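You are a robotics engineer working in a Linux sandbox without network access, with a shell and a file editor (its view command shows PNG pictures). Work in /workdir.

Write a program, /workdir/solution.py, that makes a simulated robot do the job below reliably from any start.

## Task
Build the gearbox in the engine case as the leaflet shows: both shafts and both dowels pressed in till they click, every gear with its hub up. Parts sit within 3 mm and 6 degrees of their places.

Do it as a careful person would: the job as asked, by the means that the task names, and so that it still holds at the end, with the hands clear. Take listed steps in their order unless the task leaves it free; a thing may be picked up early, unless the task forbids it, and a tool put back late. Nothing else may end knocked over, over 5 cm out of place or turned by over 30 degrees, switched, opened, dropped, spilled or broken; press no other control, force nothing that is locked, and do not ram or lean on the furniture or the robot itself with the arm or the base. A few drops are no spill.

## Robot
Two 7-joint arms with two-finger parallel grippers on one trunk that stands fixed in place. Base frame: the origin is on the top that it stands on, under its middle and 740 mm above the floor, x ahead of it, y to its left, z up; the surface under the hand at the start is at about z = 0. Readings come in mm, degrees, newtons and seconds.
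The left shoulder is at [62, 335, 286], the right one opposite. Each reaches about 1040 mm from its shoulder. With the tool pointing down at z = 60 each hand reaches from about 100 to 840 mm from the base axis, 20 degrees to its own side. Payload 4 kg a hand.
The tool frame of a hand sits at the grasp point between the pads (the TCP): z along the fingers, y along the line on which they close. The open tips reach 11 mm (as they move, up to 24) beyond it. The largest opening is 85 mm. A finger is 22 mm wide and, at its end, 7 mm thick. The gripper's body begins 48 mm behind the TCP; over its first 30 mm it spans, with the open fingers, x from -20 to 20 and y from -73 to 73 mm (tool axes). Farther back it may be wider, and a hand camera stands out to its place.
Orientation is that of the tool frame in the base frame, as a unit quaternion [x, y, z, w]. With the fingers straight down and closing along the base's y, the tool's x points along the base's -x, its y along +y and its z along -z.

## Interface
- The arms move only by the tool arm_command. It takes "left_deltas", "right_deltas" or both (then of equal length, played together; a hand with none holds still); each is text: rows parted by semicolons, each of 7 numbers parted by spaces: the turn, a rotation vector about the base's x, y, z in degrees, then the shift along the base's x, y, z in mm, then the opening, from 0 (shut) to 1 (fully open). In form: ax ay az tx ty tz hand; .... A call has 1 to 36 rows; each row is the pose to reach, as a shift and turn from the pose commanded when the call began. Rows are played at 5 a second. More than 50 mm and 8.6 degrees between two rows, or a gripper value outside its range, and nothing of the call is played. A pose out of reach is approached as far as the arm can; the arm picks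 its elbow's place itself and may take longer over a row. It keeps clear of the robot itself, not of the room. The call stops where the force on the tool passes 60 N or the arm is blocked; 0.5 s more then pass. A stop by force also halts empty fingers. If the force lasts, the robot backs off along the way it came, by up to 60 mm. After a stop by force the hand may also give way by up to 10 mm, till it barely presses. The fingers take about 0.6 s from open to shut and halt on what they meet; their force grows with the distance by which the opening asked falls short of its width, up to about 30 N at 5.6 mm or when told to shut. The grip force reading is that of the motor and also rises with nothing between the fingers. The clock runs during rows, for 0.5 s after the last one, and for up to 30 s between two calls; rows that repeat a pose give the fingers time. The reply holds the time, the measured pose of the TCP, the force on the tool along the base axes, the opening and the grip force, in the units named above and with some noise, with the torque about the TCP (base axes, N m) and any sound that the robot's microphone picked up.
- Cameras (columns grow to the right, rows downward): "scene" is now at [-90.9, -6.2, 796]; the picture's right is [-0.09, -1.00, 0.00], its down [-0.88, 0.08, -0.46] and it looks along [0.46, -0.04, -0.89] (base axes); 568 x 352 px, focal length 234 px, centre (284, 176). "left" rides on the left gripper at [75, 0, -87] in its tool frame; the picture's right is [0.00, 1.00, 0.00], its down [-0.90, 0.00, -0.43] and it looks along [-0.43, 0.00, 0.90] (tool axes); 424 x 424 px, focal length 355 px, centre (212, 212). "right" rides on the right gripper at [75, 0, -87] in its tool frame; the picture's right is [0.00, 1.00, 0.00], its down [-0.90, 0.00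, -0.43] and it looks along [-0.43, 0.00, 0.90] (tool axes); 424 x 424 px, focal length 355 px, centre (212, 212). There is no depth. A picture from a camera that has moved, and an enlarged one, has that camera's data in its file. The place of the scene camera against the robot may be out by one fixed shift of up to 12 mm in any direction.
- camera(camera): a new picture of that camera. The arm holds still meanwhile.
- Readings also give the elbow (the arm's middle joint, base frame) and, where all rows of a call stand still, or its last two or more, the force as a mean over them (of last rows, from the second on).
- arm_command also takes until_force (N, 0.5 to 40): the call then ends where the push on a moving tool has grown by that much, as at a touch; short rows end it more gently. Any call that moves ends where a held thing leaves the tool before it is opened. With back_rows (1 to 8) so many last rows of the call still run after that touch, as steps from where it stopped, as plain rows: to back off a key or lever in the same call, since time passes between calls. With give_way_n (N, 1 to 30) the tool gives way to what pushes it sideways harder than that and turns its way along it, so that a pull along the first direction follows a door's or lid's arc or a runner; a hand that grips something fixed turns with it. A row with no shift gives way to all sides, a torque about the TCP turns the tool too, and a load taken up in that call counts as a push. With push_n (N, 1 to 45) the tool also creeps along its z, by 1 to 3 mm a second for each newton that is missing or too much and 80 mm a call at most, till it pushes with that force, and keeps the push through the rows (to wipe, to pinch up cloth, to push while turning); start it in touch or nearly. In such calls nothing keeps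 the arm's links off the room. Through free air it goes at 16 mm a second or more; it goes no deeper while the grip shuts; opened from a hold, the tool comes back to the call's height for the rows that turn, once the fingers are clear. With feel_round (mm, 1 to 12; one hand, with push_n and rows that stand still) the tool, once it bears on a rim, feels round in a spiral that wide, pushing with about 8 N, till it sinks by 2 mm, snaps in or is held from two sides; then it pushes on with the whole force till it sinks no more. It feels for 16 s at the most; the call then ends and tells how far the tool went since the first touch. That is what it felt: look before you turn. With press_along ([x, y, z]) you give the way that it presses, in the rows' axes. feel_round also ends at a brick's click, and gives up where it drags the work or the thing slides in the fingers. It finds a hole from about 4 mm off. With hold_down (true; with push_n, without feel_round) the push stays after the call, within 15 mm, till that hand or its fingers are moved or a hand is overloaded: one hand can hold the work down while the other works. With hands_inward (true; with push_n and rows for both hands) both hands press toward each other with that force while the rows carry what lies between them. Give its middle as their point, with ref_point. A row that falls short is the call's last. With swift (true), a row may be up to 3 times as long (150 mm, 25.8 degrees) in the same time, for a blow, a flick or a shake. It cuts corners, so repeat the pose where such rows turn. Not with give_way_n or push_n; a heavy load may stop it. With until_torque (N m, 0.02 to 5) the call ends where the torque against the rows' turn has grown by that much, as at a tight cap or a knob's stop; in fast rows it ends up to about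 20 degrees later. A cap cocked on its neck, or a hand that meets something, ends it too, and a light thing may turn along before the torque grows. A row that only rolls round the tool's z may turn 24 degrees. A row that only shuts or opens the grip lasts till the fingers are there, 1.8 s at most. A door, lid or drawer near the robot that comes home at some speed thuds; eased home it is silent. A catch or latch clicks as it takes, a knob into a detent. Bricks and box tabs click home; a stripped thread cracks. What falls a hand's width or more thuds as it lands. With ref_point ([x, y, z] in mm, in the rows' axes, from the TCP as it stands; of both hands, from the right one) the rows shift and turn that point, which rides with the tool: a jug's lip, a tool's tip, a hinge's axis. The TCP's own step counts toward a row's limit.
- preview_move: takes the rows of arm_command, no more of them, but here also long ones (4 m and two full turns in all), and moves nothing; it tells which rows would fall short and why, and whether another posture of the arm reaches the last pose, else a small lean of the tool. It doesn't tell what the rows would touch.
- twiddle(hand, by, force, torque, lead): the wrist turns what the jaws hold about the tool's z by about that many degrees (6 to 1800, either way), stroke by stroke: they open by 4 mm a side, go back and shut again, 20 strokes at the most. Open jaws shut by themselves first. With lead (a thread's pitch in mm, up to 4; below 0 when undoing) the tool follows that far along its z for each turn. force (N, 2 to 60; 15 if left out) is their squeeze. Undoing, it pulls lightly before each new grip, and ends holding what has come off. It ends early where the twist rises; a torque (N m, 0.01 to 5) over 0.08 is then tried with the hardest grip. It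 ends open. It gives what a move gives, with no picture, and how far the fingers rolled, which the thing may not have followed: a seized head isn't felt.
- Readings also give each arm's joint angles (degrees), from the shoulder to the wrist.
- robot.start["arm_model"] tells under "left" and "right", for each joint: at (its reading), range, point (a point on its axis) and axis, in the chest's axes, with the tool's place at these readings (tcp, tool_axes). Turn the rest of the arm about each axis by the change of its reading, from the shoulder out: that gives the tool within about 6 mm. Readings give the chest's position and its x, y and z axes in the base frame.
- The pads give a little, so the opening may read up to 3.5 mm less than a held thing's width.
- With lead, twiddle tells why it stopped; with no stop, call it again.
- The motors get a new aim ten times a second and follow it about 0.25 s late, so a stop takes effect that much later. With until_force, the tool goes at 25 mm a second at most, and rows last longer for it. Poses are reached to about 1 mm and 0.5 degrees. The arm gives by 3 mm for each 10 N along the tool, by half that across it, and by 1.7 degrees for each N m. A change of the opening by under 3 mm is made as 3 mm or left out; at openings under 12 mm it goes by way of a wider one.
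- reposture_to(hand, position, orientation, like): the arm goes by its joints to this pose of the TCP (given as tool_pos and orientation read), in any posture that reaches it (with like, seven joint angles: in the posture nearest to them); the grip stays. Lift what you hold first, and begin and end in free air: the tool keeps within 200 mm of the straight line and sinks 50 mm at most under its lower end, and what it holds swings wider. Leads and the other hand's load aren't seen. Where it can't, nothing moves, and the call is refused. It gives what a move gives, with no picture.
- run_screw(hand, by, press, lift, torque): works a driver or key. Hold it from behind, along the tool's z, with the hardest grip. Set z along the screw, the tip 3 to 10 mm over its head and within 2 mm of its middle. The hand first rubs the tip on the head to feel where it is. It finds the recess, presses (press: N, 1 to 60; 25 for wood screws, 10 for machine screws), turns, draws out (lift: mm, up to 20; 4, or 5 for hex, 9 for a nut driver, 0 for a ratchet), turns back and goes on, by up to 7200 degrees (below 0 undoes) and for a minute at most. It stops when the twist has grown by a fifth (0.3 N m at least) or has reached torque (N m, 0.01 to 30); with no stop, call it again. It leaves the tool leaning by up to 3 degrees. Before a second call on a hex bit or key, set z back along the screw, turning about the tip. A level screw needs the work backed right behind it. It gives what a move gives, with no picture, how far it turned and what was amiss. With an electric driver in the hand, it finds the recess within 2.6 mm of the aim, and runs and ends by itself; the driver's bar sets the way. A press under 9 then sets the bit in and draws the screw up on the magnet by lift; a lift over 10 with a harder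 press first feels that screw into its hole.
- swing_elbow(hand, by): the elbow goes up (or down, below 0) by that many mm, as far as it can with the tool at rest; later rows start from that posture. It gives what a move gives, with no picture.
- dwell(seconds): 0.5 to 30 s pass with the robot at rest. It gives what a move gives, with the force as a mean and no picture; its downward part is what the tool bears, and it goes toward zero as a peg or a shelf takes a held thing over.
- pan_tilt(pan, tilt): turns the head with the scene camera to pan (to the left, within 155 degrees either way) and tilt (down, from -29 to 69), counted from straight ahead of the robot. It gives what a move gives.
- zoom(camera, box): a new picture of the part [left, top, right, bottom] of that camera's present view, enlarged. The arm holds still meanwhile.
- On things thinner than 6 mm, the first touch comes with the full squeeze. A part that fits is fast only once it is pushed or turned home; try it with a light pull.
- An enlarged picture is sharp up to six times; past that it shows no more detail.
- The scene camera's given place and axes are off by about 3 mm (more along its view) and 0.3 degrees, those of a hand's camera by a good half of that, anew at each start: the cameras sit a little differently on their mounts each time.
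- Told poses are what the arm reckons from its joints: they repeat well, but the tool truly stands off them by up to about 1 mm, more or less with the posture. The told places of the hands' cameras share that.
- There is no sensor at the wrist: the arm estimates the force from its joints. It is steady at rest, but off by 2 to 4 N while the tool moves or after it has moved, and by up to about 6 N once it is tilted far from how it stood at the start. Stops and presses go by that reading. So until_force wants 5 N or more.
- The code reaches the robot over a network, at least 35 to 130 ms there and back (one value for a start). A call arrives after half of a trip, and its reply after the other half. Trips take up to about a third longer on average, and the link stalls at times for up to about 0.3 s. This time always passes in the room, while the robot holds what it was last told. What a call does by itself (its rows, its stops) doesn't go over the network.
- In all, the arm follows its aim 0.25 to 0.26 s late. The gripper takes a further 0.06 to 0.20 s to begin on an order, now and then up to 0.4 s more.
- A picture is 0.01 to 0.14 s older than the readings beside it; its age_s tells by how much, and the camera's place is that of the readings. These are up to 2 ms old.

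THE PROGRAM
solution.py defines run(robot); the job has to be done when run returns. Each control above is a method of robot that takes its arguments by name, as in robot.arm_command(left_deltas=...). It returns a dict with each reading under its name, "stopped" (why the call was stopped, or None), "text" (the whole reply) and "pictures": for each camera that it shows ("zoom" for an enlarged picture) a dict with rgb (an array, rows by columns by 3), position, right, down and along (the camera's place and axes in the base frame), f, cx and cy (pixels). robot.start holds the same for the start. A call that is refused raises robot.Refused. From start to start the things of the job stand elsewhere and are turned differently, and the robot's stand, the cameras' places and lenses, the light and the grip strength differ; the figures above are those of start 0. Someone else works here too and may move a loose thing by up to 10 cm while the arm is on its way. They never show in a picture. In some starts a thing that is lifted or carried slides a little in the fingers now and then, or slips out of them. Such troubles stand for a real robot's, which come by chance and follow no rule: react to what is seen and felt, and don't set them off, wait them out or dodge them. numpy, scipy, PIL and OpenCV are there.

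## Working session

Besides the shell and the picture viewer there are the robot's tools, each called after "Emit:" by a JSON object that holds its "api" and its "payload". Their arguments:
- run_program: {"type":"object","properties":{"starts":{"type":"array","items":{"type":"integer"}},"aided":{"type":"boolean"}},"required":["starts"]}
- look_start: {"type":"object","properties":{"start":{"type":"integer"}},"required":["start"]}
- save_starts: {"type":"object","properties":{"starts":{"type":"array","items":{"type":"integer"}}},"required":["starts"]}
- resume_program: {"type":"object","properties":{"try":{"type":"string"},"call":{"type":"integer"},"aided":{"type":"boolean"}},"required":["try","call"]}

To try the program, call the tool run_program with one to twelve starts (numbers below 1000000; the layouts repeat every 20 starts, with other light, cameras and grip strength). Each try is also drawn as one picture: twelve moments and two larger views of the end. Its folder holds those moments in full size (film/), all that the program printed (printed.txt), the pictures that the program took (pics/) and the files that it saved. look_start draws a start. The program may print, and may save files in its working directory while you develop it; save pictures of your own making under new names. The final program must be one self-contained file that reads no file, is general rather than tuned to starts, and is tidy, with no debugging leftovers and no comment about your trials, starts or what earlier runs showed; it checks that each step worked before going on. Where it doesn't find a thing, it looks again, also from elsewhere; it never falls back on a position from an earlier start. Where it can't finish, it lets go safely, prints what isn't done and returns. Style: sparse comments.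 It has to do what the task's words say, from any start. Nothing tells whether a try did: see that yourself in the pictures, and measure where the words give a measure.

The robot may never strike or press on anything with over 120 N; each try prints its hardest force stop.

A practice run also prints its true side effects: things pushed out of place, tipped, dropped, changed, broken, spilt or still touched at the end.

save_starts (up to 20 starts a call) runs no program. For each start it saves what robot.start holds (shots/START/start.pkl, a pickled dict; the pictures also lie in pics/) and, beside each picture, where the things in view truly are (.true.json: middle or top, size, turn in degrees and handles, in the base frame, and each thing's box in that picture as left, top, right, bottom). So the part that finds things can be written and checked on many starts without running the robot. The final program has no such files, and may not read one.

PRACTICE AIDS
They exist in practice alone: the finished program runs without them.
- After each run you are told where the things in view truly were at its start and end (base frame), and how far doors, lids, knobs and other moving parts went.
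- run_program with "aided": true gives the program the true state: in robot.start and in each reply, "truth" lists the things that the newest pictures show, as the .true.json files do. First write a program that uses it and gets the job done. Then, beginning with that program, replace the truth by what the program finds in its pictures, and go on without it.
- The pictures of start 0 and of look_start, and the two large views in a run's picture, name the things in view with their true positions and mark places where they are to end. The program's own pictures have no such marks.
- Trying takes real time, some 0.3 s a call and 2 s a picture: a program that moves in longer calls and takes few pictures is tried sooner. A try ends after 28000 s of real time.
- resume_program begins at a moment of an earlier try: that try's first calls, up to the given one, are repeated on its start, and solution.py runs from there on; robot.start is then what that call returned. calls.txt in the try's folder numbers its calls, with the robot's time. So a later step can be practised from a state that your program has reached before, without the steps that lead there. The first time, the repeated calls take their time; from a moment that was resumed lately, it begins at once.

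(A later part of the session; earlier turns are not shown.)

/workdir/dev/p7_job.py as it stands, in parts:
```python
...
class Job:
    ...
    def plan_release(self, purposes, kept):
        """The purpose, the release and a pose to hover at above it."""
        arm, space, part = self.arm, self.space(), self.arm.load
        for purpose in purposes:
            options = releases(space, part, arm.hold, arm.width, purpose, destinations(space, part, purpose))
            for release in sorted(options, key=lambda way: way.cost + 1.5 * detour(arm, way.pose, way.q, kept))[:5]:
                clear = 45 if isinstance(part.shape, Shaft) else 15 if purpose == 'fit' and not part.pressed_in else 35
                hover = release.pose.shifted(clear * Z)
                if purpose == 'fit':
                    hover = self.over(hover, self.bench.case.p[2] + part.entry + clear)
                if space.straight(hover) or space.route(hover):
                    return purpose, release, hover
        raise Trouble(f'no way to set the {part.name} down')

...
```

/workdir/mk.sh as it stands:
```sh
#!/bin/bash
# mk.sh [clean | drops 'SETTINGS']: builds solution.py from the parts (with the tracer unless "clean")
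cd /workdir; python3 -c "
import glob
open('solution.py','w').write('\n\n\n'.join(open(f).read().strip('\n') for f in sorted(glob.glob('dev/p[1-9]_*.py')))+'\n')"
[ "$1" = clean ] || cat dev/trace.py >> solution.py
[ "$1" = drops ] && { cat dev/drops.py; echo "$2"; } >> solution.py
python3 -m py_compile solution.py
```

```bash
cd /workdir && cat lg.sh; ./lg.sh 101_start184 26 60 | cut -c1-210; echo ------; ./lg.sh 101_start190 28 62 | cut -c1-210
```

```text
#!/bin/bash
# lg.sh RUNGLOB FROM TO : log lines for calls FROM..TO without the bookkeeping lines
cat /workdir/runs/$1*/log.txt | awk -v a=$2 -v b=$3 '$1+0>=a && $1+0<=b' | grep -v -E "> (travel|plan_release|approach|find_case|check_hold|spot|take|put|park|hover_over|seated|seen_seated)|^ *(File|return|r = f|~|\^|raise|self\.|During|Trace)" | sed -E 's/ +/ /g; s/\(right hand\)|\(left hand\)//; s/until_force/uf/; s/stopped in row/row/' | cut -c1-${4:-200}
 26 52.4 . arm r [ 439.9 -229.6 184.6] az75 t0.3 F [-1. 1. -0.2] w 29.9 
 26 52.4 = grasp 3.4 right [ 439.6 -229.9 84.5] w 16 open 30
 27 54.4 . arm r [ 439.5 -229.9 104.3] az75 t0.2 F [-2. -0.6 2.1] w 29.9 
 28 54.4 ~ polish 0.83 [ 440. -229.7 71.1] moved [0.4 0.2 0.1] tilt 0.2
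 29 56.4 . arm r {'uf': 8} [ 440. -230.2 84.2] az75 t0.2 F [-0.1 -0.2 0.6] w 29.9 
 30 57.8 . arm r [ 439.8 -230.1 84.3] az75 t0.1 F [-0.8 0.2 0.6] w 16.8 
 31 59.6 . arm r [ 440.2 -229.9 124.8] az75 t0.2 F [-1. -0.1 -1.6] w 16.8 
 32 61.4 . arm r [ 440.1 -230. 84.7] az75 t0.1 F [-0.3 0.2 0.3] w 16.8 
 33 62.6 . arm r [ 440.1 -230. 84.8] az75 t0.2 F [-0.3 0.3 1.8] w 29.9 
 34 64.4 . arm r [ 440. -229.4 131.3] az75 t0.2 F [-0.4 -0.3 0.4] w 29.9 
 35 65.8 . arm r [ 440. -229.4 131.3] az75 t0.1 F [-0.5 -0.3 0.4] w 12.1 
 36 67.8 . arm r [ 440. -229.5 181.5] az75 t0.2 F [-1.2 -0.8 -0.5] w 12.1 
 36 67.8 = fit 0.0 [326.4 -62.5 88.2] open 24
 37 70.1 . arm r [326. -62.7 145.2] az120 t0.1 F [-0.8 -0.4 -0.5] w 11.6 
 37 70.1 TROUBLE the black main shaft hangs by its thin end
 37 70.1 > advance black main shaft
 37 70.1 = fit 0.0 [326.4 -62.5 124.6] open 24
 38 71.4 . arm r [326.4 -61.9 179.7] az120 t0.1 F [-1.3 -0.1 -1.7] w 11.6 
 39 72.4 . arm r [326.5 -62.2 181.9] az120 t0.1 F [-0.9 0.6 -1.7] w 11.6 
 40 72.4 ~ refine 0.87 [324.7 -61.9 27.1] moved [-1.4 0.3 0.2] tilt 0.0
 41 72.4 ~ polish 0.33 [ 0.4 0.3 48.3] moved [ 0. 0.3 -1.3] tilt 179.9
 41 72.4 ~ polish 0.33 [ 0.4 0.1 63.2] moved [ 0. -0. -0.5] tilt 180.0
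 41 72.4 = False TRUE [331.0, -70.0, 123.0] t14 err [-4.8 8.2 9.3] t0
 41 72.4 = stand 0.0 [ 331.1 -240.8 116.6] open 24
 42 75.5 . rep r [ 331.3 -240.8 180.2] az120 t0.1 F [-0.2 0.3 -1. ] w 11.6 
 43 76.5 . arm r [ 330.7 -240.9 161.6] az120 t0.1 F [ 0.4 -0.8 -1. ] w 11.6 
 44 76.5 ~ polish 0.39 [ 0.4 0.1 52.4] moved [-0. 0.1 2.8] tilt 180.0
 44 76.5 ~ polish 0.39 [ 0.4 0.1 52.4] moved [-0. 0.1 0.4] tilt 180.0
 44 76.5 = False TRUE [336.0, -249.0, 103.0] t14 err [-5.6 8.4 9. ] t0
 44 76.5 = stand 0.0 [ 331.1 -240.8 116.6] open 24
 45 79.7 . arm r {'uf': 8} [ 331.2 -240.6 125.8] az120 t0.1 F [-0.5 -1.1 1.8] w 11.6 ['row 8 : FORCE']
 46 80.9 . arm r [ 331.2 -240.7 125.7] az120 t0.1 F [-0.1 -1.3 1.2] w 23.1 
 47 82.1 . arm r [ 330.8 -240.5 161.8] az120 t0.1 F [-1. -0.2 0.9] w 23.1 
 47 82.1 > advance black main shaft
 48 84.1 . arm r [ 330.4 -240.9 190.1] az105 t0.2 F [1. 0.2 0.6] w 50.3 
 48 84.1 > examine black main shaft
 49 84.1 ~ find 0.49 [ 312.5 -210.1 43.3] moved [-18.4 30.2 -32.9] tilt 92.1
 49 84.1 ~ find 0.45 [ 314.3 -210.2 68.5] moved [-15.7 26.9 -17.1] tilt 101.1
 49 84.1 ~ find 0.46 [ 319. -219.2 42.3] moved [-12.8 24.4 -24.5] tilt 114.9
 49 84.1 = False None
 50 84.1 ~ find 0.09 [ 436. -230.7 65.6] moved [-4.9 -0.4 -5.4] tilt 0.4
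 50 84.1 ~ polish 0.09 [ 433.8 -229.9 69.3] moved [ 1.1 -0.7 -1.8] tilt 0.5
 50 84.1 ~ find 0.43 [ 434. -285.5 63.7] moved [-6.9 4.9 -7.3] tilt 2.2
 50 84.1 ~ polish 0.43 [ 424.6 -277.6 82.4] moved [ 3. -3.8 -2.8] tilt 3.5
 51 101.8 . rep r [ 332.5 -235.6 220.3] az45 t0.1 F [-0.5 -0.9 0.5] w 50.3 
 52 105.6 . rep r [ 331.8 -230. 252.9] az-15 t0.2 F [-1. -0.5 1. ] w 50.3 
 53 109.5 . rep r [ 327.2 -226.2 286.3] az-75 t0.1 F [-0.6 -1.2 0.1] w 50.3 
 54 110.5 . arm r [ 327.2 -226.1 286.4] az-75 t0.1 F [-0.6 -1.2 0.1] w 50.3 
 54 110.5 > examine black main shaft
 55 110.5 ~ find 0.56 [ 319.8 -229.7 73.5] moved [-11.2 10.6 -2.7] tilt 41.9
 55 110.5 ~ find 0.56 [ 320.3 -231.7 83. ] moved [-11.2 10.5 -3. ] tilt 40.0
 55 110.5 ~ find 0.55 [ 319.3 -228.8 69.9] moved [-11.2 9.7 3.5] tilt 44.0
 55 110.5 = False None
 56 110.5 ~ find 0.04 [ 433.2 -231.3 75. ] moved [-7.7 -0.9 4. ] tilt 2.4
 56 110.5 ~ polish 0.03 [ 433.2 -231.5 77. ] moved [-1.1 -1. 5.8] tilt 3.2
 56 110.5 ~ find 0.58 [ 437.5 -290.2 71.8] moved [-3.4 0.2 0.8] tilt 2.6
 56 110.5 ~ polish 0.60 [ 436.5 -290.1 73.8] moved [-1.1 0. 2.6] tilt 2.7
 56 110.5 TROUBLE the black main shaft is not where it was
 56 110.5 > recover black main shaft
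 57 126.2 . arm r [ 327.2 -226.1 286.4] az-75 t0.1 F [-0.7 -1.2 0.1] w 60.4 
 57 126.2 > survey 
 58 130.4 . rep r [ 276.1 -403.1 287.8] az-48 t0.3 F [-0.9 0.3 0.5] w 60.4 
 59 134.5 . rep r [ 150.3 -475.1 280.1] az-20 t0.0 F [ 0.3 -1.2 0.4] w 60.4 
 60 135.5 . arm r [ 150.4 -475.1 280.1] az-20 t0.0 F [ 0.3 -1.2 0.5] w 60.4 
------
 28 77.9 . arm r [440.4 -79.2 184.7] az105 t0.2 F [-1.4 -0.3 -0.8] w 30.0 
 28 77.9 = grasp 3.3 right [440.1 -79. 84.5] w 16 open 30
 29 79.8 . arm r [440.2 -79.3 104.6] az105 t0.2 F [-0.3 0.4 -0.7] w 30.0 
 30 79.8 ~ polish 0.83 [439.9 -79.1 71.3] moved [-0.2 -0.1 0.3] tilt 0.2
 31 81.5 . arm r {'uf': 8} [439.6 -79.7 84.5] az105 t0.2 F [-0.7 0.9 0.4] w 30.0 
 32 82.7 . arm r [439.7 -79.2 84.7] az105 t0.1 F [-1.2 1.3 0.9] w 16.8 
 33 84.5 . arm r [439.5 -79. 124.5] az105 t0.2 F [-0.6 1. -2.1] w 16.8 
 34 86.2 . arm r [440.1 -79.2 84.8] az105 t0.3 F [-1.1 2. -1.4] w 16.8 
 35 87.4 . arm r [440.1 -79.3 84.8] az105 t0.2 F [-1. 1.6 0.2] w 30.0 
 36 89.3 . arm r [439.8 -79.1 137.8] az105 t0.1 F [-2. 0. -0.9] w 30.0 
 37 90.7 . arm r [439.8 -79.1 137.7] az105 t0.3 F [-2.3 0.1 -0.7] w 12.0 
 38 92.7 . arm r [440.1 -79.2 187.9] az105 t0.1 F [-0.3 0.8 -3.2] w 12.0 
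 38 92.7 = fit 0.0 [324.6 89.8 88.4] open 24
 39 94.9 . arm r [324.5 89.5 145.7] az120 t0.4 F [ 1.3 0.2 -1. ] w 11.7 
 39 94.9 TROUBLE the black main shaft hangs by its thin end
 39 94.9 > advance black main shaft
 39 94.9 = fit 0.0 [324.6 89.8 124.6] open 24
 40 96.2 . arm r [324.3 89.9 179.9] az120 t0.1 F [-0.4 0.5 -2. ] w 11.7 
 41 97.1 . arm r [324.4 89.7 182.5] az120 t0.1 F [-0.5 0.3 -0.5] w 11.7 
 42 97.1 ~ refine 0.86 [324.9 89.5 27.3] moved [ 0.4 -0.4 0.3] tilt 0.0
 43 97.1 ~ polish 0.29 [ 0.1 -0.4 48.2] moved [-0. -0.4 -1.4] tilt 179.9
 43 97.1 ~ polish 0.28 [ 0.1 0.2 67.1] moved [0. 0. 0.] tilt 180.0
 43 97.1 = False TRUE [331.0, 79.0, 117.0] t14 err [-6.6 10.9 15.9] t0
 43 97.1 = stand 0.0 [269.5 -88.7 116.6] open 24
 44 100.2 . rep r [269.5 -89.1 170.8] az120 t0.2 F [-0.3 0.7 -1.3] w 11.7 
 45 101.2 . arm r [269.4 -89.2 161.4] az120 t0.1 F [-0.8 1.6 -0.9] w 11.7 
 46 101.2 ~ polish 0.40 [ 0.1 -0.4 47.8] moved [-0. -0.4 -1.8] tilt 179.9
 46 101.2 ~ polish 0.42 [ 0.1 -0.4 44.7] moved [-0. -0.2 -0. ] tilt 179.9
 46 101.2 = False TRUE [276.0, -100.0, 96.0] t14 err [-6.6 10.8 15.8] t0
 46 101.2 = stand 0.0 [269.5 -88.7 116.6] open 24
 47 104.2 . arm r {'uf': 8} [269.4 -88.5 131.3] az120 t0.2 F [-0.4 1.1 -2.5] w 11.7 ['row 8 : FORCE']
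 48 105.3 . arm r [269.4 -88.5 131.3] az120 t0.2 F [-0.6 0.9 -0.8] w 23.1 
 49 106.5 . arm r [269.3 -88.4 161.9] az120 t0.1 F [-0.2 1.8 0. ] w 23.1 
 49 106.5 > advance black main shaft
 50 108.7 . arm r [269.4 -89. 195.8] az120 t0.1 F [-1.1 -0.3 -0.2] w 50.4 
 50 108.7 > examine black main shaft
 51 108.7 ~ find 0.50 [252.5 -58.7 47.3] moved [-17. 29.9 -34.4] tilt 93.0
 51 108.7 ~ find 0.47 [254.2 -57.5 77.8] moved [-13.6 28. -13.3] tilt 108.0
 51 108.7 ~ find 0.55 [252.6 -58.8 42.4] moved [-18.6 32.8 -29.9] tilt 94.0
 51 108.7 = False None
 52 108.7 ~ find -0.07 [447.6 -76.8 75.8] moved [8.2 1.4 4.8] tilt 3.5
 52 108.7 ~ polish 0.02 [452.9 -79.1 70.5] moved [ 0.6 -1.1 -0.8] tilt 5.2
 52 108.7 ~ find 0.00 [ 442.3 -137.2 73.1] moved [2.7 1. 2.1] tilt 0.0
 52 108.7 ~ polish 0.00 [ 444.4 -138.3 71. ] moved [0. 0. 0.] tilt 0.0
 53 127.0 . rep r [270.3 -82.6 227. ] az60 t0.2 F [-0.6 0.5 -1.1] w 50.4 
 54 130.8 . rep r [267.1 -77.5 258.1] az0 t0.5 F [ 0. 0.6 -0.5] w 50.4 
 55 134.6 . rep r [262.3 -75.8 291.8] az-60 t0.3 F [0.3 1.1 0. ] w 50.4 
 56 135.5 . arm r [262.3 -75.8 291.7] az-60 t0.3 F [0.2 1.1 0. ] w 50.4 
 56 135.5 > examine black main shaft
 57 135.5 ~ find 0.59 [262.6 -80.1 77.1] moved [-6.9 8.4 -4.6] tilt 41.4
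 57 135.5 ~ find 0.52 [265.5 -80.9 90.4] moved [-5. 9.4 -1.1] tilt 40.1
 57 135.5 ~ find 0.59 [261.7 -78.7 70.1] moved [-6.8 8.1 -1.8] tilt 44.3
 57 135.5 > cross_check black main shaft
 58 151.4 . arm r [315.4 -39.9 281.1] az-56 t17.5 F [-0.7 0.9 0.2] w 50.4 
 59 151.4 ~ find 0.58 [275.8 -70.4 71.6] moved [13.1 9.8 -5.5] tilt 46.5
 59 151.4 ~ refine 0.37 [262.3 -79.5 74.4] moved [-0.3 0.6 -2.7] tilt 41.9
 59 151.4 ~ refine 0.34 [275.7 -70.7 71.8] moved [-0.1 -0.3 0.2] tilt 45.8
 59 151.4 ~ refine 0.61 [251.6 -59.5 15.4] moved [ 2.8 -2.6 7.4] tilt 100.1
 59 151.4 ~ refine 0.50 [251.3 -59.1 13.7] moved [ 2.5 -2.2 5.7] tilt 79.1
 59 151.4 = False None
 60 151.4 TROUBLE the black main shaft is not where it was
 60 151.4 > recover black main shaft
 61 158.1 . arm r [315.3 -39.9 281.3] az-56 t17.5 F [-0.6 0.8 0.3] w 60.3 
 61 158.1 > survey 
 62 161.4 . rep r [ 329. -199.8 249.6] az-28 t8.7 F [-0.3 0.4 0.1] w 60.3 
```

```bash
cd /workdir && cat dev/sub.py && grep -n "clear = 45" dev/p7_job.py && grep -n "sagged" dev/*.py && sed -i 's/clear = 45 if isinstance(part.shape, Shaft)/clear = 60 if isinstance(part.shape, Shaft)/' dev/p7_job.py && ./mk.sh && cat dev/thin.py >> solution.py && python3 -m py_compile solution.py; sed -n 1,140p dev/p6_plan.py
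```

```text
import glob
def sub(old, new, count=1):
    hits=[(f,open(f).read()) for f in sorted(glob.glob('/workdir/dev/p[1-9]_*.py'))+['/workdir/dev/trace.py']]
    hits=[(f,s) for f,s in hits if old in s]
    assert sum(s.count(old) for f,s in hits)==count,(old,[(f,s.count(old)) for f,s in hits])
    for f,s in hits: open(f,'w').write(s.replace(old,new))
def between(a, b, new):
    hits=[(f,open(f).read()) for f in sorted(glob.glob('/workdir/dev/p[1-9]_*.py'))]
    hits=[(f,s) for f,s in hits if a in s]; assert len(hits)==1 and hits[0][1].count(a)==1,(a,[f for f,s in hits])
    f,s=hits[0]; i=s.index(a); j=s.index(b,i+1) if b else len(s); open(f,'w').write(s[:i]+new+s[j:])
325:                clear = 45 if isinstance(part.shape, Shaft) else 15 if purpose == 'fit' and not part.pressed_in else 35
dev/p4_arm.py:105:    def sagged(self):
dev/p6_plan.py:73:        return self.gap(pose, max(self.arm.width, self.arm.opening), margin, self.arm.sagged()) > margin


# ---------------------------------------------------------------- room to move

MARGINS, LAST_RESORT = (1, 4, 12), 3
Route = namedtuple('Route', 'start postures')


class Space:
    """The heights of all that one arm has to keep clear of, on a grid of 1 mm."""
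    corner, size = np.array([-100, -800]), np.array([950, 1600])

    def __init__(self, bench, arm, without=()):
        self.bench, self.arm = bench, arm
        board, case = bench.board, bench.case
        solids = [board.at(solid) for solid in (BOARD_BLOCK, MAT_BLOCK, RACK_BLOCK)] + bench.bodies(without)
        solids += map(case.at, [np.c_[CASE_WALL, np.full(len(CASE_WALL), CASE_FLOOR)], *CASE_POSTS, *CASE_RIBS])
        solids += [case.at(cylinder(7.3, FLANGE, centre=lug)) for lug in LUGS]
        solids += [case.at(np.vstack([cylinder(3.4, FLANGE, centre=end) for end in ends]))
                   for ends in zip(CASE_WALL, CASE_WALL[1:])]
        solids += [bench.leaflet.at(block((-212, 212), (z * LEAFLET_SLOPE - 2, 195), (0, z + 3)))
                   for z in range(0, LEAFLET_TOP, 3)]
        for side in (-1, 1):
            # Past the ends of the board, where the parts give out, there may be rags and a wall.
            edge = max([400] + [side * board.local(part.pose.p)[0] for part in bench.parts if part.pose]) + 45
            solids += [board.at(block((edge + z / 1.5, 900), (z / 2 - 85, 600), (0, z)) * [side, 1, 1])
                       for z in range(0, 151, 10)]
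            solids += [board.at(block((690, 900), (-500, 600), (0, 2000 if side > 0 else 220)) * [side, 1, 1])]
        heights = self.drawn(solids)
        self.heights = {LAST_RESORT: cv2.dilate(heights, np.ones((2 * LAST_RESORT + 1,) * 2))}
        for margin in MARGINS:
            # The robot's own parts are drawn amply, and less so for the ways than for the places they lead to.
            own = [cylinder(66 - margin, 350, centre=arm.shoulder[:2]), cylinder(80 - margin, 900),
                   cylinder(66 - margin, 900, centre=arm.shoulder[:2] * [1, -1]),
                   cylinder(97 - margin, 900, centre=arm.rest.at(15 * X)[:2] * [1, -1])]
            self.heights[margin] = np.maximum(cv2.dilate(heights, np.ones((2 * margin + 1,) * 2)), self.drawn(own))

    def drawn(self, solids):
        heights = np.zeros(self.size[::-1], np.float32)
        for solid in sorted(solids, key=lambda points: points[:, 2].max()):
            cells = (solid[:, :2] - self.corner).round().astype(np.int32)
            cv2.fillConvexPoly(heights, cv2.convexHull(cells), float(solid[:, 2].max()))
        return heights

    def under(self, points, margin):
        i, j = np.clip((points[:, :2] - self.corner).round().astype(int), 0, self.size - 1).T
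        return self.heights[margin][j, i]

    def gap(self, pose, opening, margin, load=np.zeros((0, 3))):
        """How far the hand could sink before it comes within the margin of something."""
        pads, rest = hand_points(round(opening))
        near, far = pose.at(np.vstack([pads, load])), pose.at(rest)
        return min((near[:, 2] - self.under(near, margin)).min(), (far[:, 2] - self.under(far, margin)).min() - margin)

    def squeeze(self, pose, opening):
        """A cost that grows as the room round the hand gets tight."""
        return sum(cost for margin, cost in ((4, 4.0), (12, 1.5)) if self.gap(pose, opening, margin) < -2.5)

    def under_shelf(self, q, room=50):
        tool, elbow = self.arm.forward(q)
        forearm = np.linspace(tool.p - HAND * tool.axis, elbow, 8)
        edge = np.array([self.bench.board.p[0] + 90, 625])
        return np.hypot(*(edge - forearm[:, ::2]).clip(0).T).min() > room

    def posture(self, pose, like=None):
        q = self.arm.posture(pose, like)
        return q if q is not None and self.under_shelf(q) else None

    def reaches(self, *poses):
        return all(self.posture(pose) is not None for pose in poses)

    def roomy(self, pose, margin):
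        return self.gap(pose, max(self.arm.width, self.arm.opening), margin, self.arm.sagged()) > margin

    def straight(self, goal):
        """Whether a short straight move to the goal will do."""
        postures = [self.posture(pose, self.arm.joints) for pose in self.arm.line(goal, 5)]
        return (all(q is not None and np.abs(q - self.arm.joints).max() < 35 for q in postures)
                and all(self.roomy(pose, 4) for pose in self.arm.line(goal, 5)))

    def passable(self, a, b, margin):
        return all(self.under_shelf(q, 44) and self.roomy(self.arm.forward(q)[0], margin)
                   for q in np.linspace(a, b, int(np.abs(b - a).max() / 2) + 2))

    def route(self, goal):
        """A pose above the hand and postures from there to above the goal, all with room to spare."""
        arm = self.arm
        outer, inner = (Pose(arm.mirror @ point, tool_axes(azimuth * arm.sign))
                        for point, azimuth in (([260, 320, 200], 0), ([270, 130, 200], -40)))
        for margin, vias in product((12, 4, LAST_RESORT), ([], [outer], [inner], [outer, inner], [inner, outer])):
            for floor in range(60, 281, 10):
                poses = [stop.shifted(Z * max(floor - stop.p[2], 0)) for stop in (arm.aim, *vias, goal)]
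                postures = [arm.joints if near(poses[0], arm.aim, 1, 1) else self.posture(poses[0], arm.joints)]
                postures += map(self.posture, poses[1:])
                if all(q is not None for q in postures) and all(
                        self.passable(a, b, margin) for a, b in zip(postures, postures[1:])):
                    return Route(poses[0], postures)
        return None

    def flat_spots(self, count=4):
        """Bare places on the board or the table, handy for the arm, to set a part down."""
        spots = []
        for x in range(-400, 401, 20):
            for y in range(-200, 201, 20):
                point = self.bench.board.at([x, y, 0])
                point[2] = self.bench.ground(point)
                tops = self.under(point + np.vstack([cylinder(r, 0) for r in range(0, 101, 20)]), 12).reshape(6, -1)
                room = np.argmax(np.r_[(np.abs(tops - point[2]) > 2.5).any(1), True])
                q = self.arm.posture(Pose(point + 25 * Z, tool_axes(bearing(point - self.arm.shoulder))))
                if room > 2 and q is not None:
                    cost = strain(q) - 2 * room + np.linalg.norm(point - self.bench.case.p) / 60 + 3 * (point[2] == 0)
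                    spots.append((cost, len(spots), point))
        kept = []
        for _, _, point in sorted(spots):
            if all(np.linalg.norm(point - other) > 50 for other in kept):
                kept.append(point)
        return kept[:count]


# ---------------------------------------------------------------- choosing how to hold and to set down

# A part is taken to be fitted, to be stood upright for a better grip, or to be laid where there is more room.
PURPOSES = 'fit', 'stand', 'lay'
Grasp = namedtuple('Grasp', 'cost arm pose width opening')
Release = namedtuple('Release', 'cost pose opening q')


def strain(q):
    """A cost for postures near the limits of the elbow, the wrist and its roll."""
    return np.maximum([q[3] - 134, 45 - q[3], abs(q[5]) - 95, abs(q[6]) - 140], 0) @ [.4, .15, .2, .1]


def pad_pose(frame, spin, pitch, corner, low, width):
    """Tool pose with the pads' lowest corner at a given height over the frame's origin and so far to the side."""
    R = tool_axes(spin, pitch)
    across, along = 11 * np.cos(np.radians(pitch)), 11 * np.sin(np.radians(abs(pitch)))
    tips = np.copysign(1, pitch) * (corner + across) * heading(spin) + (low + along) * Z
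    return frame @ Pose(tips - tip_depth(width) * R[:, 2], R)
```

Emit:
{"api": "run_program", "payload": {"starts": [184,188,190,191], "aided": true}}

```text
start 184: the program ran to its end; ended at 130 s after 71 calls; force stops 0; side effects: none; picture: runs/102_start184/film.png
truly, at the start (base frame, mm): largest silver gear middle [235.0, 286.0, 20.0], turned -122.0 degrees; small black gear middle [449.0, 34.0, 20.0], turned 32.0 degrees; large silver gear middle [430.0, 296.0, 20.0], turned -16.0 degrees; middle black gear middle [183.0, -326.0, 8.0], turned 73.0 degrees; small silver gear middle [469.0, 101.0, 20.0], turned 113.0 degrees; large black gear middle [199.0, -107.0, 14.0], turned -139.0 degrees; smallest silver gear middle [191.0, 185.0, 8.0], turned -30.0 degrees; bronze bush middle [204.0, -418.0, 6.0], turned 160.0 degrees; black main shaft middle [440.0, -230.0, 71.0], turned -90.0 degrees; silver countershaft middle [440.0, -290.0, 71.0], turned -90.0 degrees; hollow dowel middle [310.0, 118.0, 17.0], turned 146.0 degrees; hollow dowel middle [501.0, 177.0, 5.0], turned 177.0 degrees; left engine case middle [321.0, -40.0, 27.0], turned -90.0 degrees; gearbox parts board middle [350.0, -40.0, 15.0], turned -90.0 degrees; gearbox leaflet middle [621.0, 4.0, 133.0], turned -87.0 degrees
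truly, at the end (base frame, mm): largest silver gear middle [235.0, 286.0, 20.0], turned -122.0 degrees; small black gear middle [449.0, 34.0, 20.0], turned 32.0 degrees; large silver gear middle [430.0, 296.0, 20.0], turned -16.0 degrees; middle black gear middle [183.0, -326.0, 8.0], turned 73.0 degrees; small silver gear middle [469.0, 101.0, 20.0], turned 113.0 degrees; large black gear middle [199.0, -107.0, 14.0], turned -139.0 degrees; smallest silver gear middle [191.0, 185.0, 8.0], turned -30.0 degrees; bronze bush middle [204.0, -418.0, 6.0], turned 160.0 degrees; black main shaft middle [325.0, -62.0, 75.0], turned -60.0 degrees; silver countershaft middle [325.0, -103.0, 75.0], turned -45.0 degrees; hollow dowel middle [310.0, 118.0, 17.0], turned 146.0 degrees; hollow dowel middle [501.0, 177.0, 5.0], turned 177.0 degrees; orange shop t-shirt middle [407.0, 533.0, 44.0], its own corners (two of the hem, then the upper outer ends) [[399.0, 627.0, 3.0], [426.0, 523.0, 2.0], [279.0, 614.0, 12.0], [467.0, 602.0, 1.0]], the middle of its top edge [376.0, 423.0, 5.0], 12% lying open
Not fitted: largest silver gear, large silver gear, small black gear, small silver gear, middle black gear, smallest silver gear, large black gear, bronze bush, first dowel, second dowel
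fitted 2, 71 calls, sim 130 s, real 91 s ['0:thin 47 late', '38:black main shaft hangs by its thin end']

start 188: the program ran to its end; ended at 150 s after 74 calls; force stops 0; side effects: none; picture: runs/102_start188/film.png
truly, at the start (base frame, mm): largest silver gear middle [126.0, 190.0, 8.0], turned 3.0 degrees; small black gear middle [418.0, 128.0, 20.0], turned 112.0 degrees; large silver gear middle [422.0, 381.0, 20.0], turned 166.0 degrees; middle black gear middle [207.0, -198.0, 20.0], turned 61.0 degrees; small silver gear middle [356.0, 265.0, 20.0], turned -143.0 degrees; large black gear middle [310.0, -174.0, 20.0], turned -51.0 degrees; smallest silver gear middle [219.0, 396.0, 20.0], turned 159.0 degrees; bronze bush middle [272.0, -248.0, 18.0], turned -113.0 degrees; black main shaft middle [390.0, -130.0, 71.0], turned -90.0 degrees; silver countershaft middle [390.0, -190.0, 71.0], turned -90.0 degrees; gearbox leaflet middle [566.0, 108.0, 133.0], turned -93.0 degrees; gearbox parts board middle [300.0, 60.0, 15.0], turned -90.0 degrees; left engine case middle [271.0, 60.0, 27.0], turned -90.0 degrees; orange shop t-shirt middle [358.0, 633.0, 44.0], its own corners (two of the hem, then the upper outer ends) [[350.0, 727.0, 3.0], [376.0, 623.0, 2.0], [229.0, 714.0, 12.0], [417.0, 702.0, 1.0]], the middle of its top edge [326.0, 523.0, 5.0], 12% lying open
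truly, at the end (base frame, mm): largest silver gear middle [126.0, 190.0, 8.0], turned 3.0 degrees; small black gear middle [418.0, 128.0, 20.0], turned 112.0 degrees; large silver gear middle [422.0, 381.0, 20.0], turned 166.0 degrees; middle black gear middle [207.0, -198.0, 20.0], turned 61.0 degrees; small silver gear middle [356.0, 265.0, 20.0], turned -143.0 degrees; large black gear middle [310.0, -174.0, 20.0], turned -51.0 degrees; smallest silver gear middle [219.0, 396.0, 20.0], turned 158.0 degrees; black main shaft middle [275.0, 38.0, 75.0], turned -60.0 degrees; silver countershaft middle [275.0, -3.0, 75.0], turned -77.0 degrees; orange shop t-shirt middle [358.0, 633.0, 44.0], its own corners (two of the hem, then the upper outer ends) [[350.0, 727.0, 3.0], [376.0, 623.0, 2.0], [229.0, 714.0, 12.0], [417.0, 702.0, 1.0]], the middle of its top edge [326.0, 523.0, 5.0], 12% lying open
Not fitted: largest silver gear, large silver gear, small black gear, small silver gear, middle black gear, smallest silver gear, large black gear, bronze bush, first dowel, second dowel
fitted 2, 74 calls, sim 150 s, real 103 s ['0:thin 49 late', '39:black main shaft hangs by its thin end']

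start 190: the program ran to its end; ended at 184 s after 91 calls; force stops 0; side effects: none; picture: runs/102_start190/film.png
truly, at the start (base frame, mm): largest silver gear middle [194.0, 416.0, 14.0], turned -166.0 degrees; small black gear middle [366.0, -44.0, 20.0], turned 77.0 degrees; large silver gear middle [367.0, 342.0, 20.0], turned 32.0 degrees; middle black gear middle [177.0, -195.0, 8.0], turned -22.0 degrees; small silver gear middle [467.0, 8.0, 20.0], turned 98.0 degrees; large black gear middle [197.0, 84.0, 8.0], turned 83.0 degrees; smallest silver gear middle [183.0, 323.0, 8.0], turned -14.0 degrees; bronze bush middle [298.0, -233.0, 18.0], turned 85.0 degrees; black main shaft middle [440.0, -80.0, 71.0], turned -90.0 degrees; silver countershaft middle [440.0, -140.0, 71.0], turned -90.0 degrees; hollow dowel middle [416.0, 24.0, 19.0], turned -85.0 degrees; hollow dowel middle [507.0, 175.0, 5.0], turned -47.0 degrees; orange shop t-shirt middle [407.0, 683.0, 44.0], its own corners (two of the hem, then the upper outer ends) [[399.0, 777.0, 3.0], [426.0, 673.0, 2.0], [278.0, 764.0, 12.0], [467.0, 752.0, 1.0]], the middle of its top edge [375.0, 573.0, 5.0], 12% lying open; left engine case middle [321.0, 110.0, 27.0], turned -90.0 degrees; gearbox parts board middle [350.0, 110.0, 15.0], turned -90.0 degrees; gearbox leaflet middle [625.0, 110.0, 133.0], turned -90.0 degrees
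truly, at the end (base frame, mm): largest silver gear middle [194.0, 416.0, 14.0], turned -166.0 degrees; small black gear middle [366.0, -44.0, 20.0], turned 77.0 degrees; large silver gear middle [367.0, 342.0, 20.0], turned 32.0 degrees; middle black gear middle [177.0, -195.0, 8.0], turned -22.0 degrees; small silver gear middle [467.0, 8.0, 20.0], turned 98.0 degrees; large black gear middle [197.0, 84.0, 8.0], turned 83.0 degrees; smallest silver gear middle [183.0, 323.0, 8.0], turned -14.0 degrees; bronze bush middle [298.0, -233.0, 18.0], turned 85.0 degrees; black main shaft middle [325.0, 88.0, 75.0], turned -87.0 degrees; silver countershaft middle [325.0, 47.0, 75.0], turned -58.0 degrees; hollow dowel middle [416.0, 24.0, 19.0], turned -85.0 degrees; orange shop t-shirt middle [407.0, 683.0, 44.0], its own corners (two of the hem, then the upper outer ends) [[399.0, 777.0, 3.0], [426.0, 673.0, 2.0], [278.0, 764.0, 12.0], [467.0, 752.0, 1.0]], the middle of its top edge [375.0, 573.0, 5.0], 12% lying open
Not fitted: largest silver gear, large silver gear, small black gear, small silver gear, middle black gear, smallest silver gear, large black gear, bronze bush, first dowel, second dowel
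fitted 2, 91 calls, sim 184 s, real 121 s ['0:thin 53 late', '38:black main shaft slipped out']

start 191: the program ran to its end; ended at 142 s after 76 calls; force stops 0; side effects: none; picture: runs/102_start191/film.png
truly, at the start (base frame, mm): largest silver gear middle [153.0, 183.0, 16.0], turned -11.0 degrees; small black gear middle [429.0, -122.0, 20.0], turned 14.0 degrees; large silver gear middle [418.0, 202.0, 20.0], turned -14.0 degrees; middle black gear middle [153.0, -327.0, 14.0], turned -57.0 degrees; small silver gear middle [295.0, 157.0, 20.0], turned -172.0 degrees; large black gear middle [148.0, 12.0, 14.0], turned -152.0 degrees; smallest silver gear middle [192.0, 294.0, 20.0], turned -18.0 degrees; bronze bush middle [439.0, -320.0, 12.0], turned -21.0 degrees; black main shaft middle [390.0, -230.0, 71.0], turned -90.0 degrees; silver countershaft middle [390.0, -290.0, 71.0], turned -90.0 degrees; hollow dowel middle [382.0, -190.0, 17.0], turned -30.0 degrees; gearbox leaflet middle [575.0, -40.0, 133.0], turned -90.0 degrees; gearbox parts board middle [300.0, -40.0, 15.0], turned -90.0 degrees; left engine case middle [271.0, -40.0, 27.0], turned -90.0 degrees; orange shop t-shirt middle [357.0, 533.0, 44.0], its own corners (two of the hem, then the upper outer ends) [[349.0, 627.0, 3.0], [376.0, 523.0, 2.0], [229.0, 614.0, 12.0], [417.0, 602.0, 1.0]], the middle of its top edge [326.0, 423.0, 5.0], 12% lying open
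truly, at the end (base frame, mm): largest silver gear middle [153.0, 183.0, 16.0], turned -11.0 degrees; small black gear middle [429.0, -122.0, 20.0], turned 14.0 degrees; large silver gear middle [418.0, 202.0, 20.0], turned -14.0 degrees; middle black gear middle [152.0, -327.0, 14.0], turned -57.0 degrees; small silver gear middle [295.0, 157.0, 20.0], turned -172.0 degrees; large black gear middle [148.0, 12.0, 14.0], turned -152.0 degrees; smallest silver gear middle [192.0, 294.0, 20.0], turned -18.0 degrees; black main shaft middle [275.0, -62.0, 75.0], turned -59.0 degrees; silver countershaft middle [275.0, -103.0, 75.0], turned -15.0 degrees; hollow dowel middle [382.0, -190.0, 17.0], turned -30.0 degrees; orange shop t-shirt middle [357.0, 533.0, 44.0], its own corners (two of the hem, then the upper outer ends) [[349.0, 627.0, 3.0], [376.0, 523.0, 2.0], [229.0, 614.0, 12.0], [417.0, 602.0, 1.0]], the middle of its top edge [326.0, 423.0, 5.0], 12% lying open
Not fitted: largest silver gear, large silver gear, small black gear, small silver gear, middle black gear, smallest silver gear, large black gear, bronze bush, first dowel, second dowel
fitted 2, 76 calls, sim 142 s, real 105 s ['0:thin 50 late', '40:black main shaft hangs by its thin end']
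```

```bash
cd /workdir && ./lg.sh 102_start190 34 66 | cut -c1-210; echo; ./lg.sh 102_start184 36 50 | cut -c1-210
```

```text
 34 86.1 . arm r [439.9 -79.3 84.8] az105 t0.2 F [-1.6 0.7 -0.1] w 16.8 
 35 87.3 . arm r [440. -79.3 84.8] az105 t0.2 F [-1.3 0.7 1. ] w 30.0 
 36 89.2 . arm r [439.8 -79.6 138. ] az105 t0.1 F [-1.9 -0.3 -0.4] w 30.0 
 37 90.6 . arm r [439.8 -79.6 137.9] az105 t0.1 F [-1.9 -0.4 -0.4] w 12.0 
 38 91.9 . arm r [440. -79.1 175.1] az105 t0.1 F [-0.7 2.4 -1.1] w 0.0 ['row 5 : the held thing left the tool']
 38 91.9 TROUBLE the black main shaft slipped out
 38 91.9 > recover black main shaft
 39 93.1 . arm r [439.9 -79.2 175.1] az105 t0.1 F [-0.7 2.5 -1.2] w 9.9 
 39 93.1 > survey 
 40 96.1 . rep r [ 369.9 -393.4 257.5] az42 t2.4 F [-0.1 0.7 -0.6] w 9.9 
 41 98.9 . rep r [ 149.7 -475.1 280.3] az-20 t0.4 F [0.2 1.4 0.3] w 9.9 
 42 99.8 . arm r [ 150.1 -475.1 280.3] az-20 t0.3 F [0.1 1.4 0.4] w 9.9 
 49 100.9 black main shaft (array([439.3, -78.2, 71. ]), 0)
 49 100.9 silver countershaft (array([ 438.9, -137.5, 71.1]), 1)
 49 100.9 largest silver gear (array([192.7, 417.8, 14.8]), 13)
 49 100.9 large silver gear (array([365.4, 344.1, 20.3]), 1)
 49 100.9 small black gear (array([365.1, -41.9, 20.3]), 1)
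 49 100.9 small silver gear (array([466.2, 10.4, 20.1]), 0)
 49 100.9 middle black gear (array([ 176.6, -193.3, 8.3]), 1)
 49 100.9 smallest silver gear (array([181.4, 324.7, 8.2]), 1)
 49 100.9 large black gear (array([196. , 85.6, 8.2]), 1)
 49 100.9 bronze bush (array([ 297.8, -230.9, 18.3]), 4)
 49 100.9 first dowel (array([415.1, 26.2, 18.9]), 100)
 49 100.9 second dowel (array([505.6, 177.1, 5.2]), 89)
 49 100.9 case [324.7 90.4 14. ] scene [-3. 2.1 -4.3] lens [array([ 78.3, -0.5, -86.8]), array([ 75.5, 1.1, -88. ])]
 49 100.9 > advance black main shaft
 50 107.2 . rep r [ 370.2 -397.6 262.2] az28 t0.3 F [-0.9 0.4 0.4] w 9.9 
 51 109.9 . rep r [438.9 -78.1 184.7] az75 t0.3 F [-1.6 -0.1 -0.3] w 9.9 
 52 111.2 . arm r [439. -78.1 184.6] az75 t0.2 F [-1.6 0.1 0.2] w 50.1 
 52 111.2 > examine black main shaft
 53 111.2 ~ find 0.80 [440. -79.1 71.6] moved [ 0.7 -0.9 0.6] tilt 0.2
 53 111.2 ~ polish 0.81 [440. -79.1 71.4] moved [0. 0.1 0.4] tilt 0.2
 53 111.2 ~ refine 0.80 [439.8 -79.4 71. ] moved [-0.1 -0.1 0. ] tilt 0.0
 53 111.2 = True TRUE [440.0, -80.0, 71.0] t0 err [-0.2 0.6 0. ] t0
 54 118.0 . arm r [440. -79.3 184.8] az75 t0.2 F [-0.7 0.5 0.1] w 30.9 
 54 118.0 = grasp 3.3 right [439.9 -79.3 84.5] w 16 open 30
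 55 120.0 . arm r [439.5 -79.2 104.7] az75 t0.2 F [-0.8 0.8 0.2] w 30.9 
 56 120.0 ~ polish 0.84 [439.8 -79.4 71.3] moved [-0.1 -0.1 0.3] tilt 0.2
 57 121.7 . arm r {'uf': 8} [439.3 -79.5 85. ] az75 t0.2 F [-0.7 1.2 -0.3] w 30.9 
 58 123.1 . arm r [439.5 -79.5 85. ] az75 t0.2 F [-0.4 1.2 0. ] w 16.8 
 59 124.9 . arm r [439.8 -79.5 124.9] az75 t0.2 F [-1.2 1.6 -2.3] w 16.8 
 59 124.9 = fit 0.0 [324.7 90.3 88.7] open 29
 60 126.1 . arm r [439.4 -79.6 160. ] az75 t0.2 F [-1.2 0.3 -1.6] w 16.8 
 61 128.3 . arm r [324.4 90.3 161.2] az75 t0.1 F [ 0.2 1.3 -1.5] w 16.8 
 62 128.3 ~ refine 0.88 [325.4 89. 27.9] moved [ 0.7 -1.4 0.9] tilt 0.0
 63 128.3 ~ polish 0.79 [ 0.2 -0.1 13.1] moved [ 0. -0.1 -0.6] tilt 179.7
 63 128.3 ~ polish 0.79 [ 0.2 -0. 13.1] moved [ 0. 0. -0.] tilt 179.7
 63 128.3 = True TRUE [325.0, 90.0, 147.0] t0 err [-0.6 0.5 0.8] t0
 63 128.3 = fit 0.0 [325.5 88.8 89.3] open 29
 63 128.3 > press_in black main shaft
 64 131.6 . arm r {'uf': 8} [325.5 88.8 106.6] az75 t0.1 F [ 0.2 0.7 -2.2] w 16.8 
 65 134.7 . arm r {'uf': 8} [325.1 88.9 90.1] az75 t0.2 F [-1.1 -0.3 3.4] w 16.8 
 66 136.7 . arm r {'uf': 30} [325. 89.1 88. ] az75 t0.1 F [-4.3 -5.6 17. ] w 16.8 ['heard: snap']

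 36 66.4 . arm r [ 439.8 -230.1 131.3] az90 t0.2 F [-0.5 -0.8 2.1] w 12.1 
 37 68.3 . arm r [ 440. -230.2 180.9] az90 t0.2 F [ 0. -0.1 -0.7] w 12.1 
 37 68.3 = fit 0.0 [324.5 -62.8 88.7] open 24
 38 70.7 . arm r [324. -63.1 161.1] az120 t0.2 F [-0.7 0.5 -1.2] w 12.1 
 38 70.7 TROUBLE the black main shaft hangs by its thin end
 38 70.7 > advance black main shaft
 38 70.7 = fit 0.0 [324.5 -62.8 124.6] open 24
 39 71.9 . arm r [324.2 -63. 197.5] az120 t0.3 F [-0.3 0.4 0.2] w 12.1 
 40 71.9 ~ refine 0.86 [324.6 -61.8 27.2] moved [0.3 0.6 0.2] tilt 0.0
 41 71.9 ~ polish 0.49 [ 0.5 -0.1 50.4] moved [-0. -0.1 0.8] tilt 179.9
 41 71.9 ~ polish 0.76 [ 0.5 -0.1 60.4] moved [-0. -0. 0.] tilt 179.8
 41 71.9 = True TRUE [324.0, -62.0, 137.0] t0 err [ 0.1 -0.6 0.1] t0
 41 71.9 = fit 0.0 [324.8 -62.1 135.6] open 24
 41 71.9 > press_in black main shaft
 42 74.5 . arm r {'uf': 8} [324.9 -62.5 162.4] az120 t0.2 F [-0.8 -0.4 -1.3] w 12.1 
 43 79.3 . arm r {'uf': 8} [325.1 -62. 136.7] az120 t0.2 F [-1.3 -0.2 2.2] w 12.1 ['row 20 : FORCE']
 44 81.3 . arm r {'uf': 30} [325. -62.3 133.6] az120 t0.3 F [-3.2 -1.7 15.2] w 12.1 ['heard: snap']
 45 82.1 . arm r [325. -62.3 133.5] az120 t0.3 F [-0.7 0.8 2. ] w 12.1 
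 46 83.5 . arm r [324.8 -62.2 132.4] az120 t0.3 F [-0.3 0.4 1.5] w 24.5 
 47 85.7 . arm r [325.2 -62.7 263.1] az120 t0.3 F [-1. -0.6 1.1] w 24.5 
 47 85.7 > press_home black main shaft
 47 85.7 > advance silver countershaft
 48 89.5 . rep r [ 437.9 -290.5 184.9] az45 t0.3 F [-0.3 -0.1 0.5] w 24.5 
 49 90.9 . arm r [ 438.1 -289.8 185.2] az45 t0.1 F [-0.2 0.1 0.4] w 50.3 
 49 90.9 > examine silver countershaft
 50 90.9 ~ find 0.84 [ 439.9 -288.9 71.4] moved [1.1 1.5 0.4] tilt 0.7
 50 90.9 ~ polish 0.84 [ 439.9 -288.9 71.5] moved [0.1 0.1 0.4] tilt 0.8
 50 90.9 ~ refine 0.81 [ 439.7 -289.5 71. ] moved [-0.1 -0.5 0. ] tilt 0.0
 50 90.9 = True TRUE [440.0, -290.0, 71.0] t0 err [-0.3 0.5 0. ] t0
```

```bash
cd /workdir && ./mk.sh clean && cp solution.py /tmp/final_v3.py && mkdir -p /tmp/dev_backup_5 && cp dev/*.py /tmp/dev_backup_5/ && md5sum solution.py && wc solution.py && grep -n -E "open\(|pickle|truth|import |print\(|start [0-9]|trial|earlier run" solution.py; python3 -m pyflakes solution.py 2>&1 | head; awk 'length>120' solution.py | wc -l; grep -n "#" solution.py | cut -c1-170
```

```text
84da121b95c46b948045afef0a04444b  solution.py
 1927 11301 94398 solution.py
2:from collections import namedtuple
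3:from contextlib import suppress
4:from functools import lru_cache
5:from itertools import product
7:import cv2
8:import numpy as np
9:from scipy.ndimage import map_coordinates
10:from scipy.spatial.transform import Rotation
1925:            print(f'Stopped: {trouble}.')
1927:        print('Not fitted:', ', '.join(part.name for part in job.bench.loose()))
python3.13: No module named pyflakes
0
84:# ---------------------------------------------------------------- shapes
85:# A contour is an array of rows: a point on an edge, then the direction of that edge.
314:# The case: origin under the main bearing, x toward the counter bearing.
334:# The parts board, with its mat and the rack for the shafts: origin on the table under its middle.
342:# The leaflet leans back from its foot line, the x axis.
348:# The edges of the open fingers' pads as a hand camera sees them, in the tool frame.
360:# The leaflet's steps: each part, its seat in the case and the height of its foot there.
371:# ---------------------------------------------------------------- vision
641:        # Leaning as far to the other side of the line of sight, a round thing looks much the same.
648:# ---------------------------------------------------------------- arms
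867:# ---------------------------------------------------------------- the bench and what lies on it
1053:                # Seen along its length, a shaft tells little of how far away it is.
1119:# ---------------------------------------------------------------- room to move
1140:            # Past the ends of the board, where the parts give out, there may be rags and a wall.
1148:            # The robot's own parts are drawn amply, and less so for the ways than for the places they lead to.
1236:# ---------------------------------------------------------------- choosing how to hold and to set down
1238:# A part is taken to be fitted, to be stood upright for a better grip, or to be laid where there is more room.
1417:# ---------------------------------------------------------------- the job
1459:    # Looking
1646:            # A small change is as likely an error of sight as a slide.
1671:    # Taking
1679:            # After a change of hands, the hand that has just looked keeps the part if it can take it at all.
1731:    # Putting
1794:            # Caught on the shaft's shoulder, which has pushed the hand toward its middle.
1861:    # The whole
```

```bash
cd /workdir && ls runs | sed -E 's/.*start//' | sort -n | uniq | tr '\n' ' '; echo; ls shots | sort -n | tr '\n' ' '; echo; cat dev/inspect_end.py; cat /tmp/around.py
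```

```text
0 1 2 3 4 5 6 7 8 9 10 11 12 13 14 15 16 17 18 19 20 21 22 23 24 25 26 27 28 29 30 40 41 42 44 45 46 47 48 49 50 52 54 55 60 61 62 63 64 65 66 67 68 69 70 71 72 73 74 75 76 77 78 79 80 81 82 83 84 85 100 101 102 103 104 105 106 107 108 109 110 111 112 113 114 115 116 117 118 119 120 121 122 123 124 125 126 127 128 129 130 131 132 133 134 135 136 137 138 139 140 141 142 143 144 145 146 147 148 149 150 151 152 153 154 155 156 157 158 159 160 161 162 163 164 165 166 167 168 169 170 171 172 173 174 175 176 177 178 179 180 181 182 183 184 185 186 187 188 189 190 191 205 213 214 215 216 217 218 219 220 221 222 223 224 225 226 227 228 229 230 231 240 241 242 243 244 245 246 247 248 249 250 251 252 253 254 255 256 257 258 259 260 261 264 265 
0 1 2 3 4 5 6 7 8 9 10 11 12 13 14 15 16 17 18 19 100 101 102 103 104 105 106 107 108 109 


# ======================= end inspection (development only) =======================
def run(robot):
    seen = {}
    def note(reply):
        for t in reply.get('truth', []):
            if any(k in t['name'] for k in ('gear', 'shaft', 'bush', 'dowel')) and 'gearbox' not in t['name']:
                seen[t['name'], round(t['centre'][1] / 60)] = t
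        return reply
    robot.pan_tilt(pan=0, tilt=62)
    whole = Picture.of(note(robot.camera(camera='scene'))['pictures']['scene'])
    main = next(np.array(t['centre']) for t in seen.values() if 'main' in t['name'])
    u = whole.project(main * [1, 1, 0] + [0, 20, 40])
    note(robot.zoom(camera='scene', box=[u[0] - 52, u[1] - 32, u[0] + 52, u[1] + 32]))
    print(len(seen), '; '.join('%s %s t%s' % (t['name'][:14], (np.array(t['centre']) - main * [1, 1, 0]).round().astype(int).tolist(), t.get('tilt')) for t in seen.values()))
import sys, glob, os, re
from PIL import Image, ImageDraw
def zooms(start):
    d=f'runs/082_start{start}'
    calls=[l.split() for l in open(d+'/calls.txt')]
    zc=[int(c[0]) for c in calls if c[3]=='zoom']
    ps=sorted(glob.glob(d+'/pics/*_zoom.png'), key=lambda p:int(os.path.basename(p).split('_')[0]))
    return zc, ps
cases=[(249,44),(249,120),(250,255),(255,261),(256,156),(257,102),(264,156)]
W=190
im=Image.new('RGB',(W*6,W*len(cases)),'white'); dr=ImageDraw.Draw(im)
for r,(s,c) in enumerate(cases):
    zc,ps=zooms(s)
    print(s,len(zc),len(ps))
    before=[i for i,z in enumerate(zc) if z<c][-2:]
    after=[i for i,z in enumerate(zc) if z>c+6][:4]
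    for k,i in enumerate(before+after):
        if i<len(ps):
            im.paste(Image.open(ps[i]).convert('RGB').resize((W,W)),(k*W,r*W))
            dr.text((k*W+3,r*W+3),f'{s} call {zc[i]}',fill='red')
im.save('/tmp/around2.png')
```

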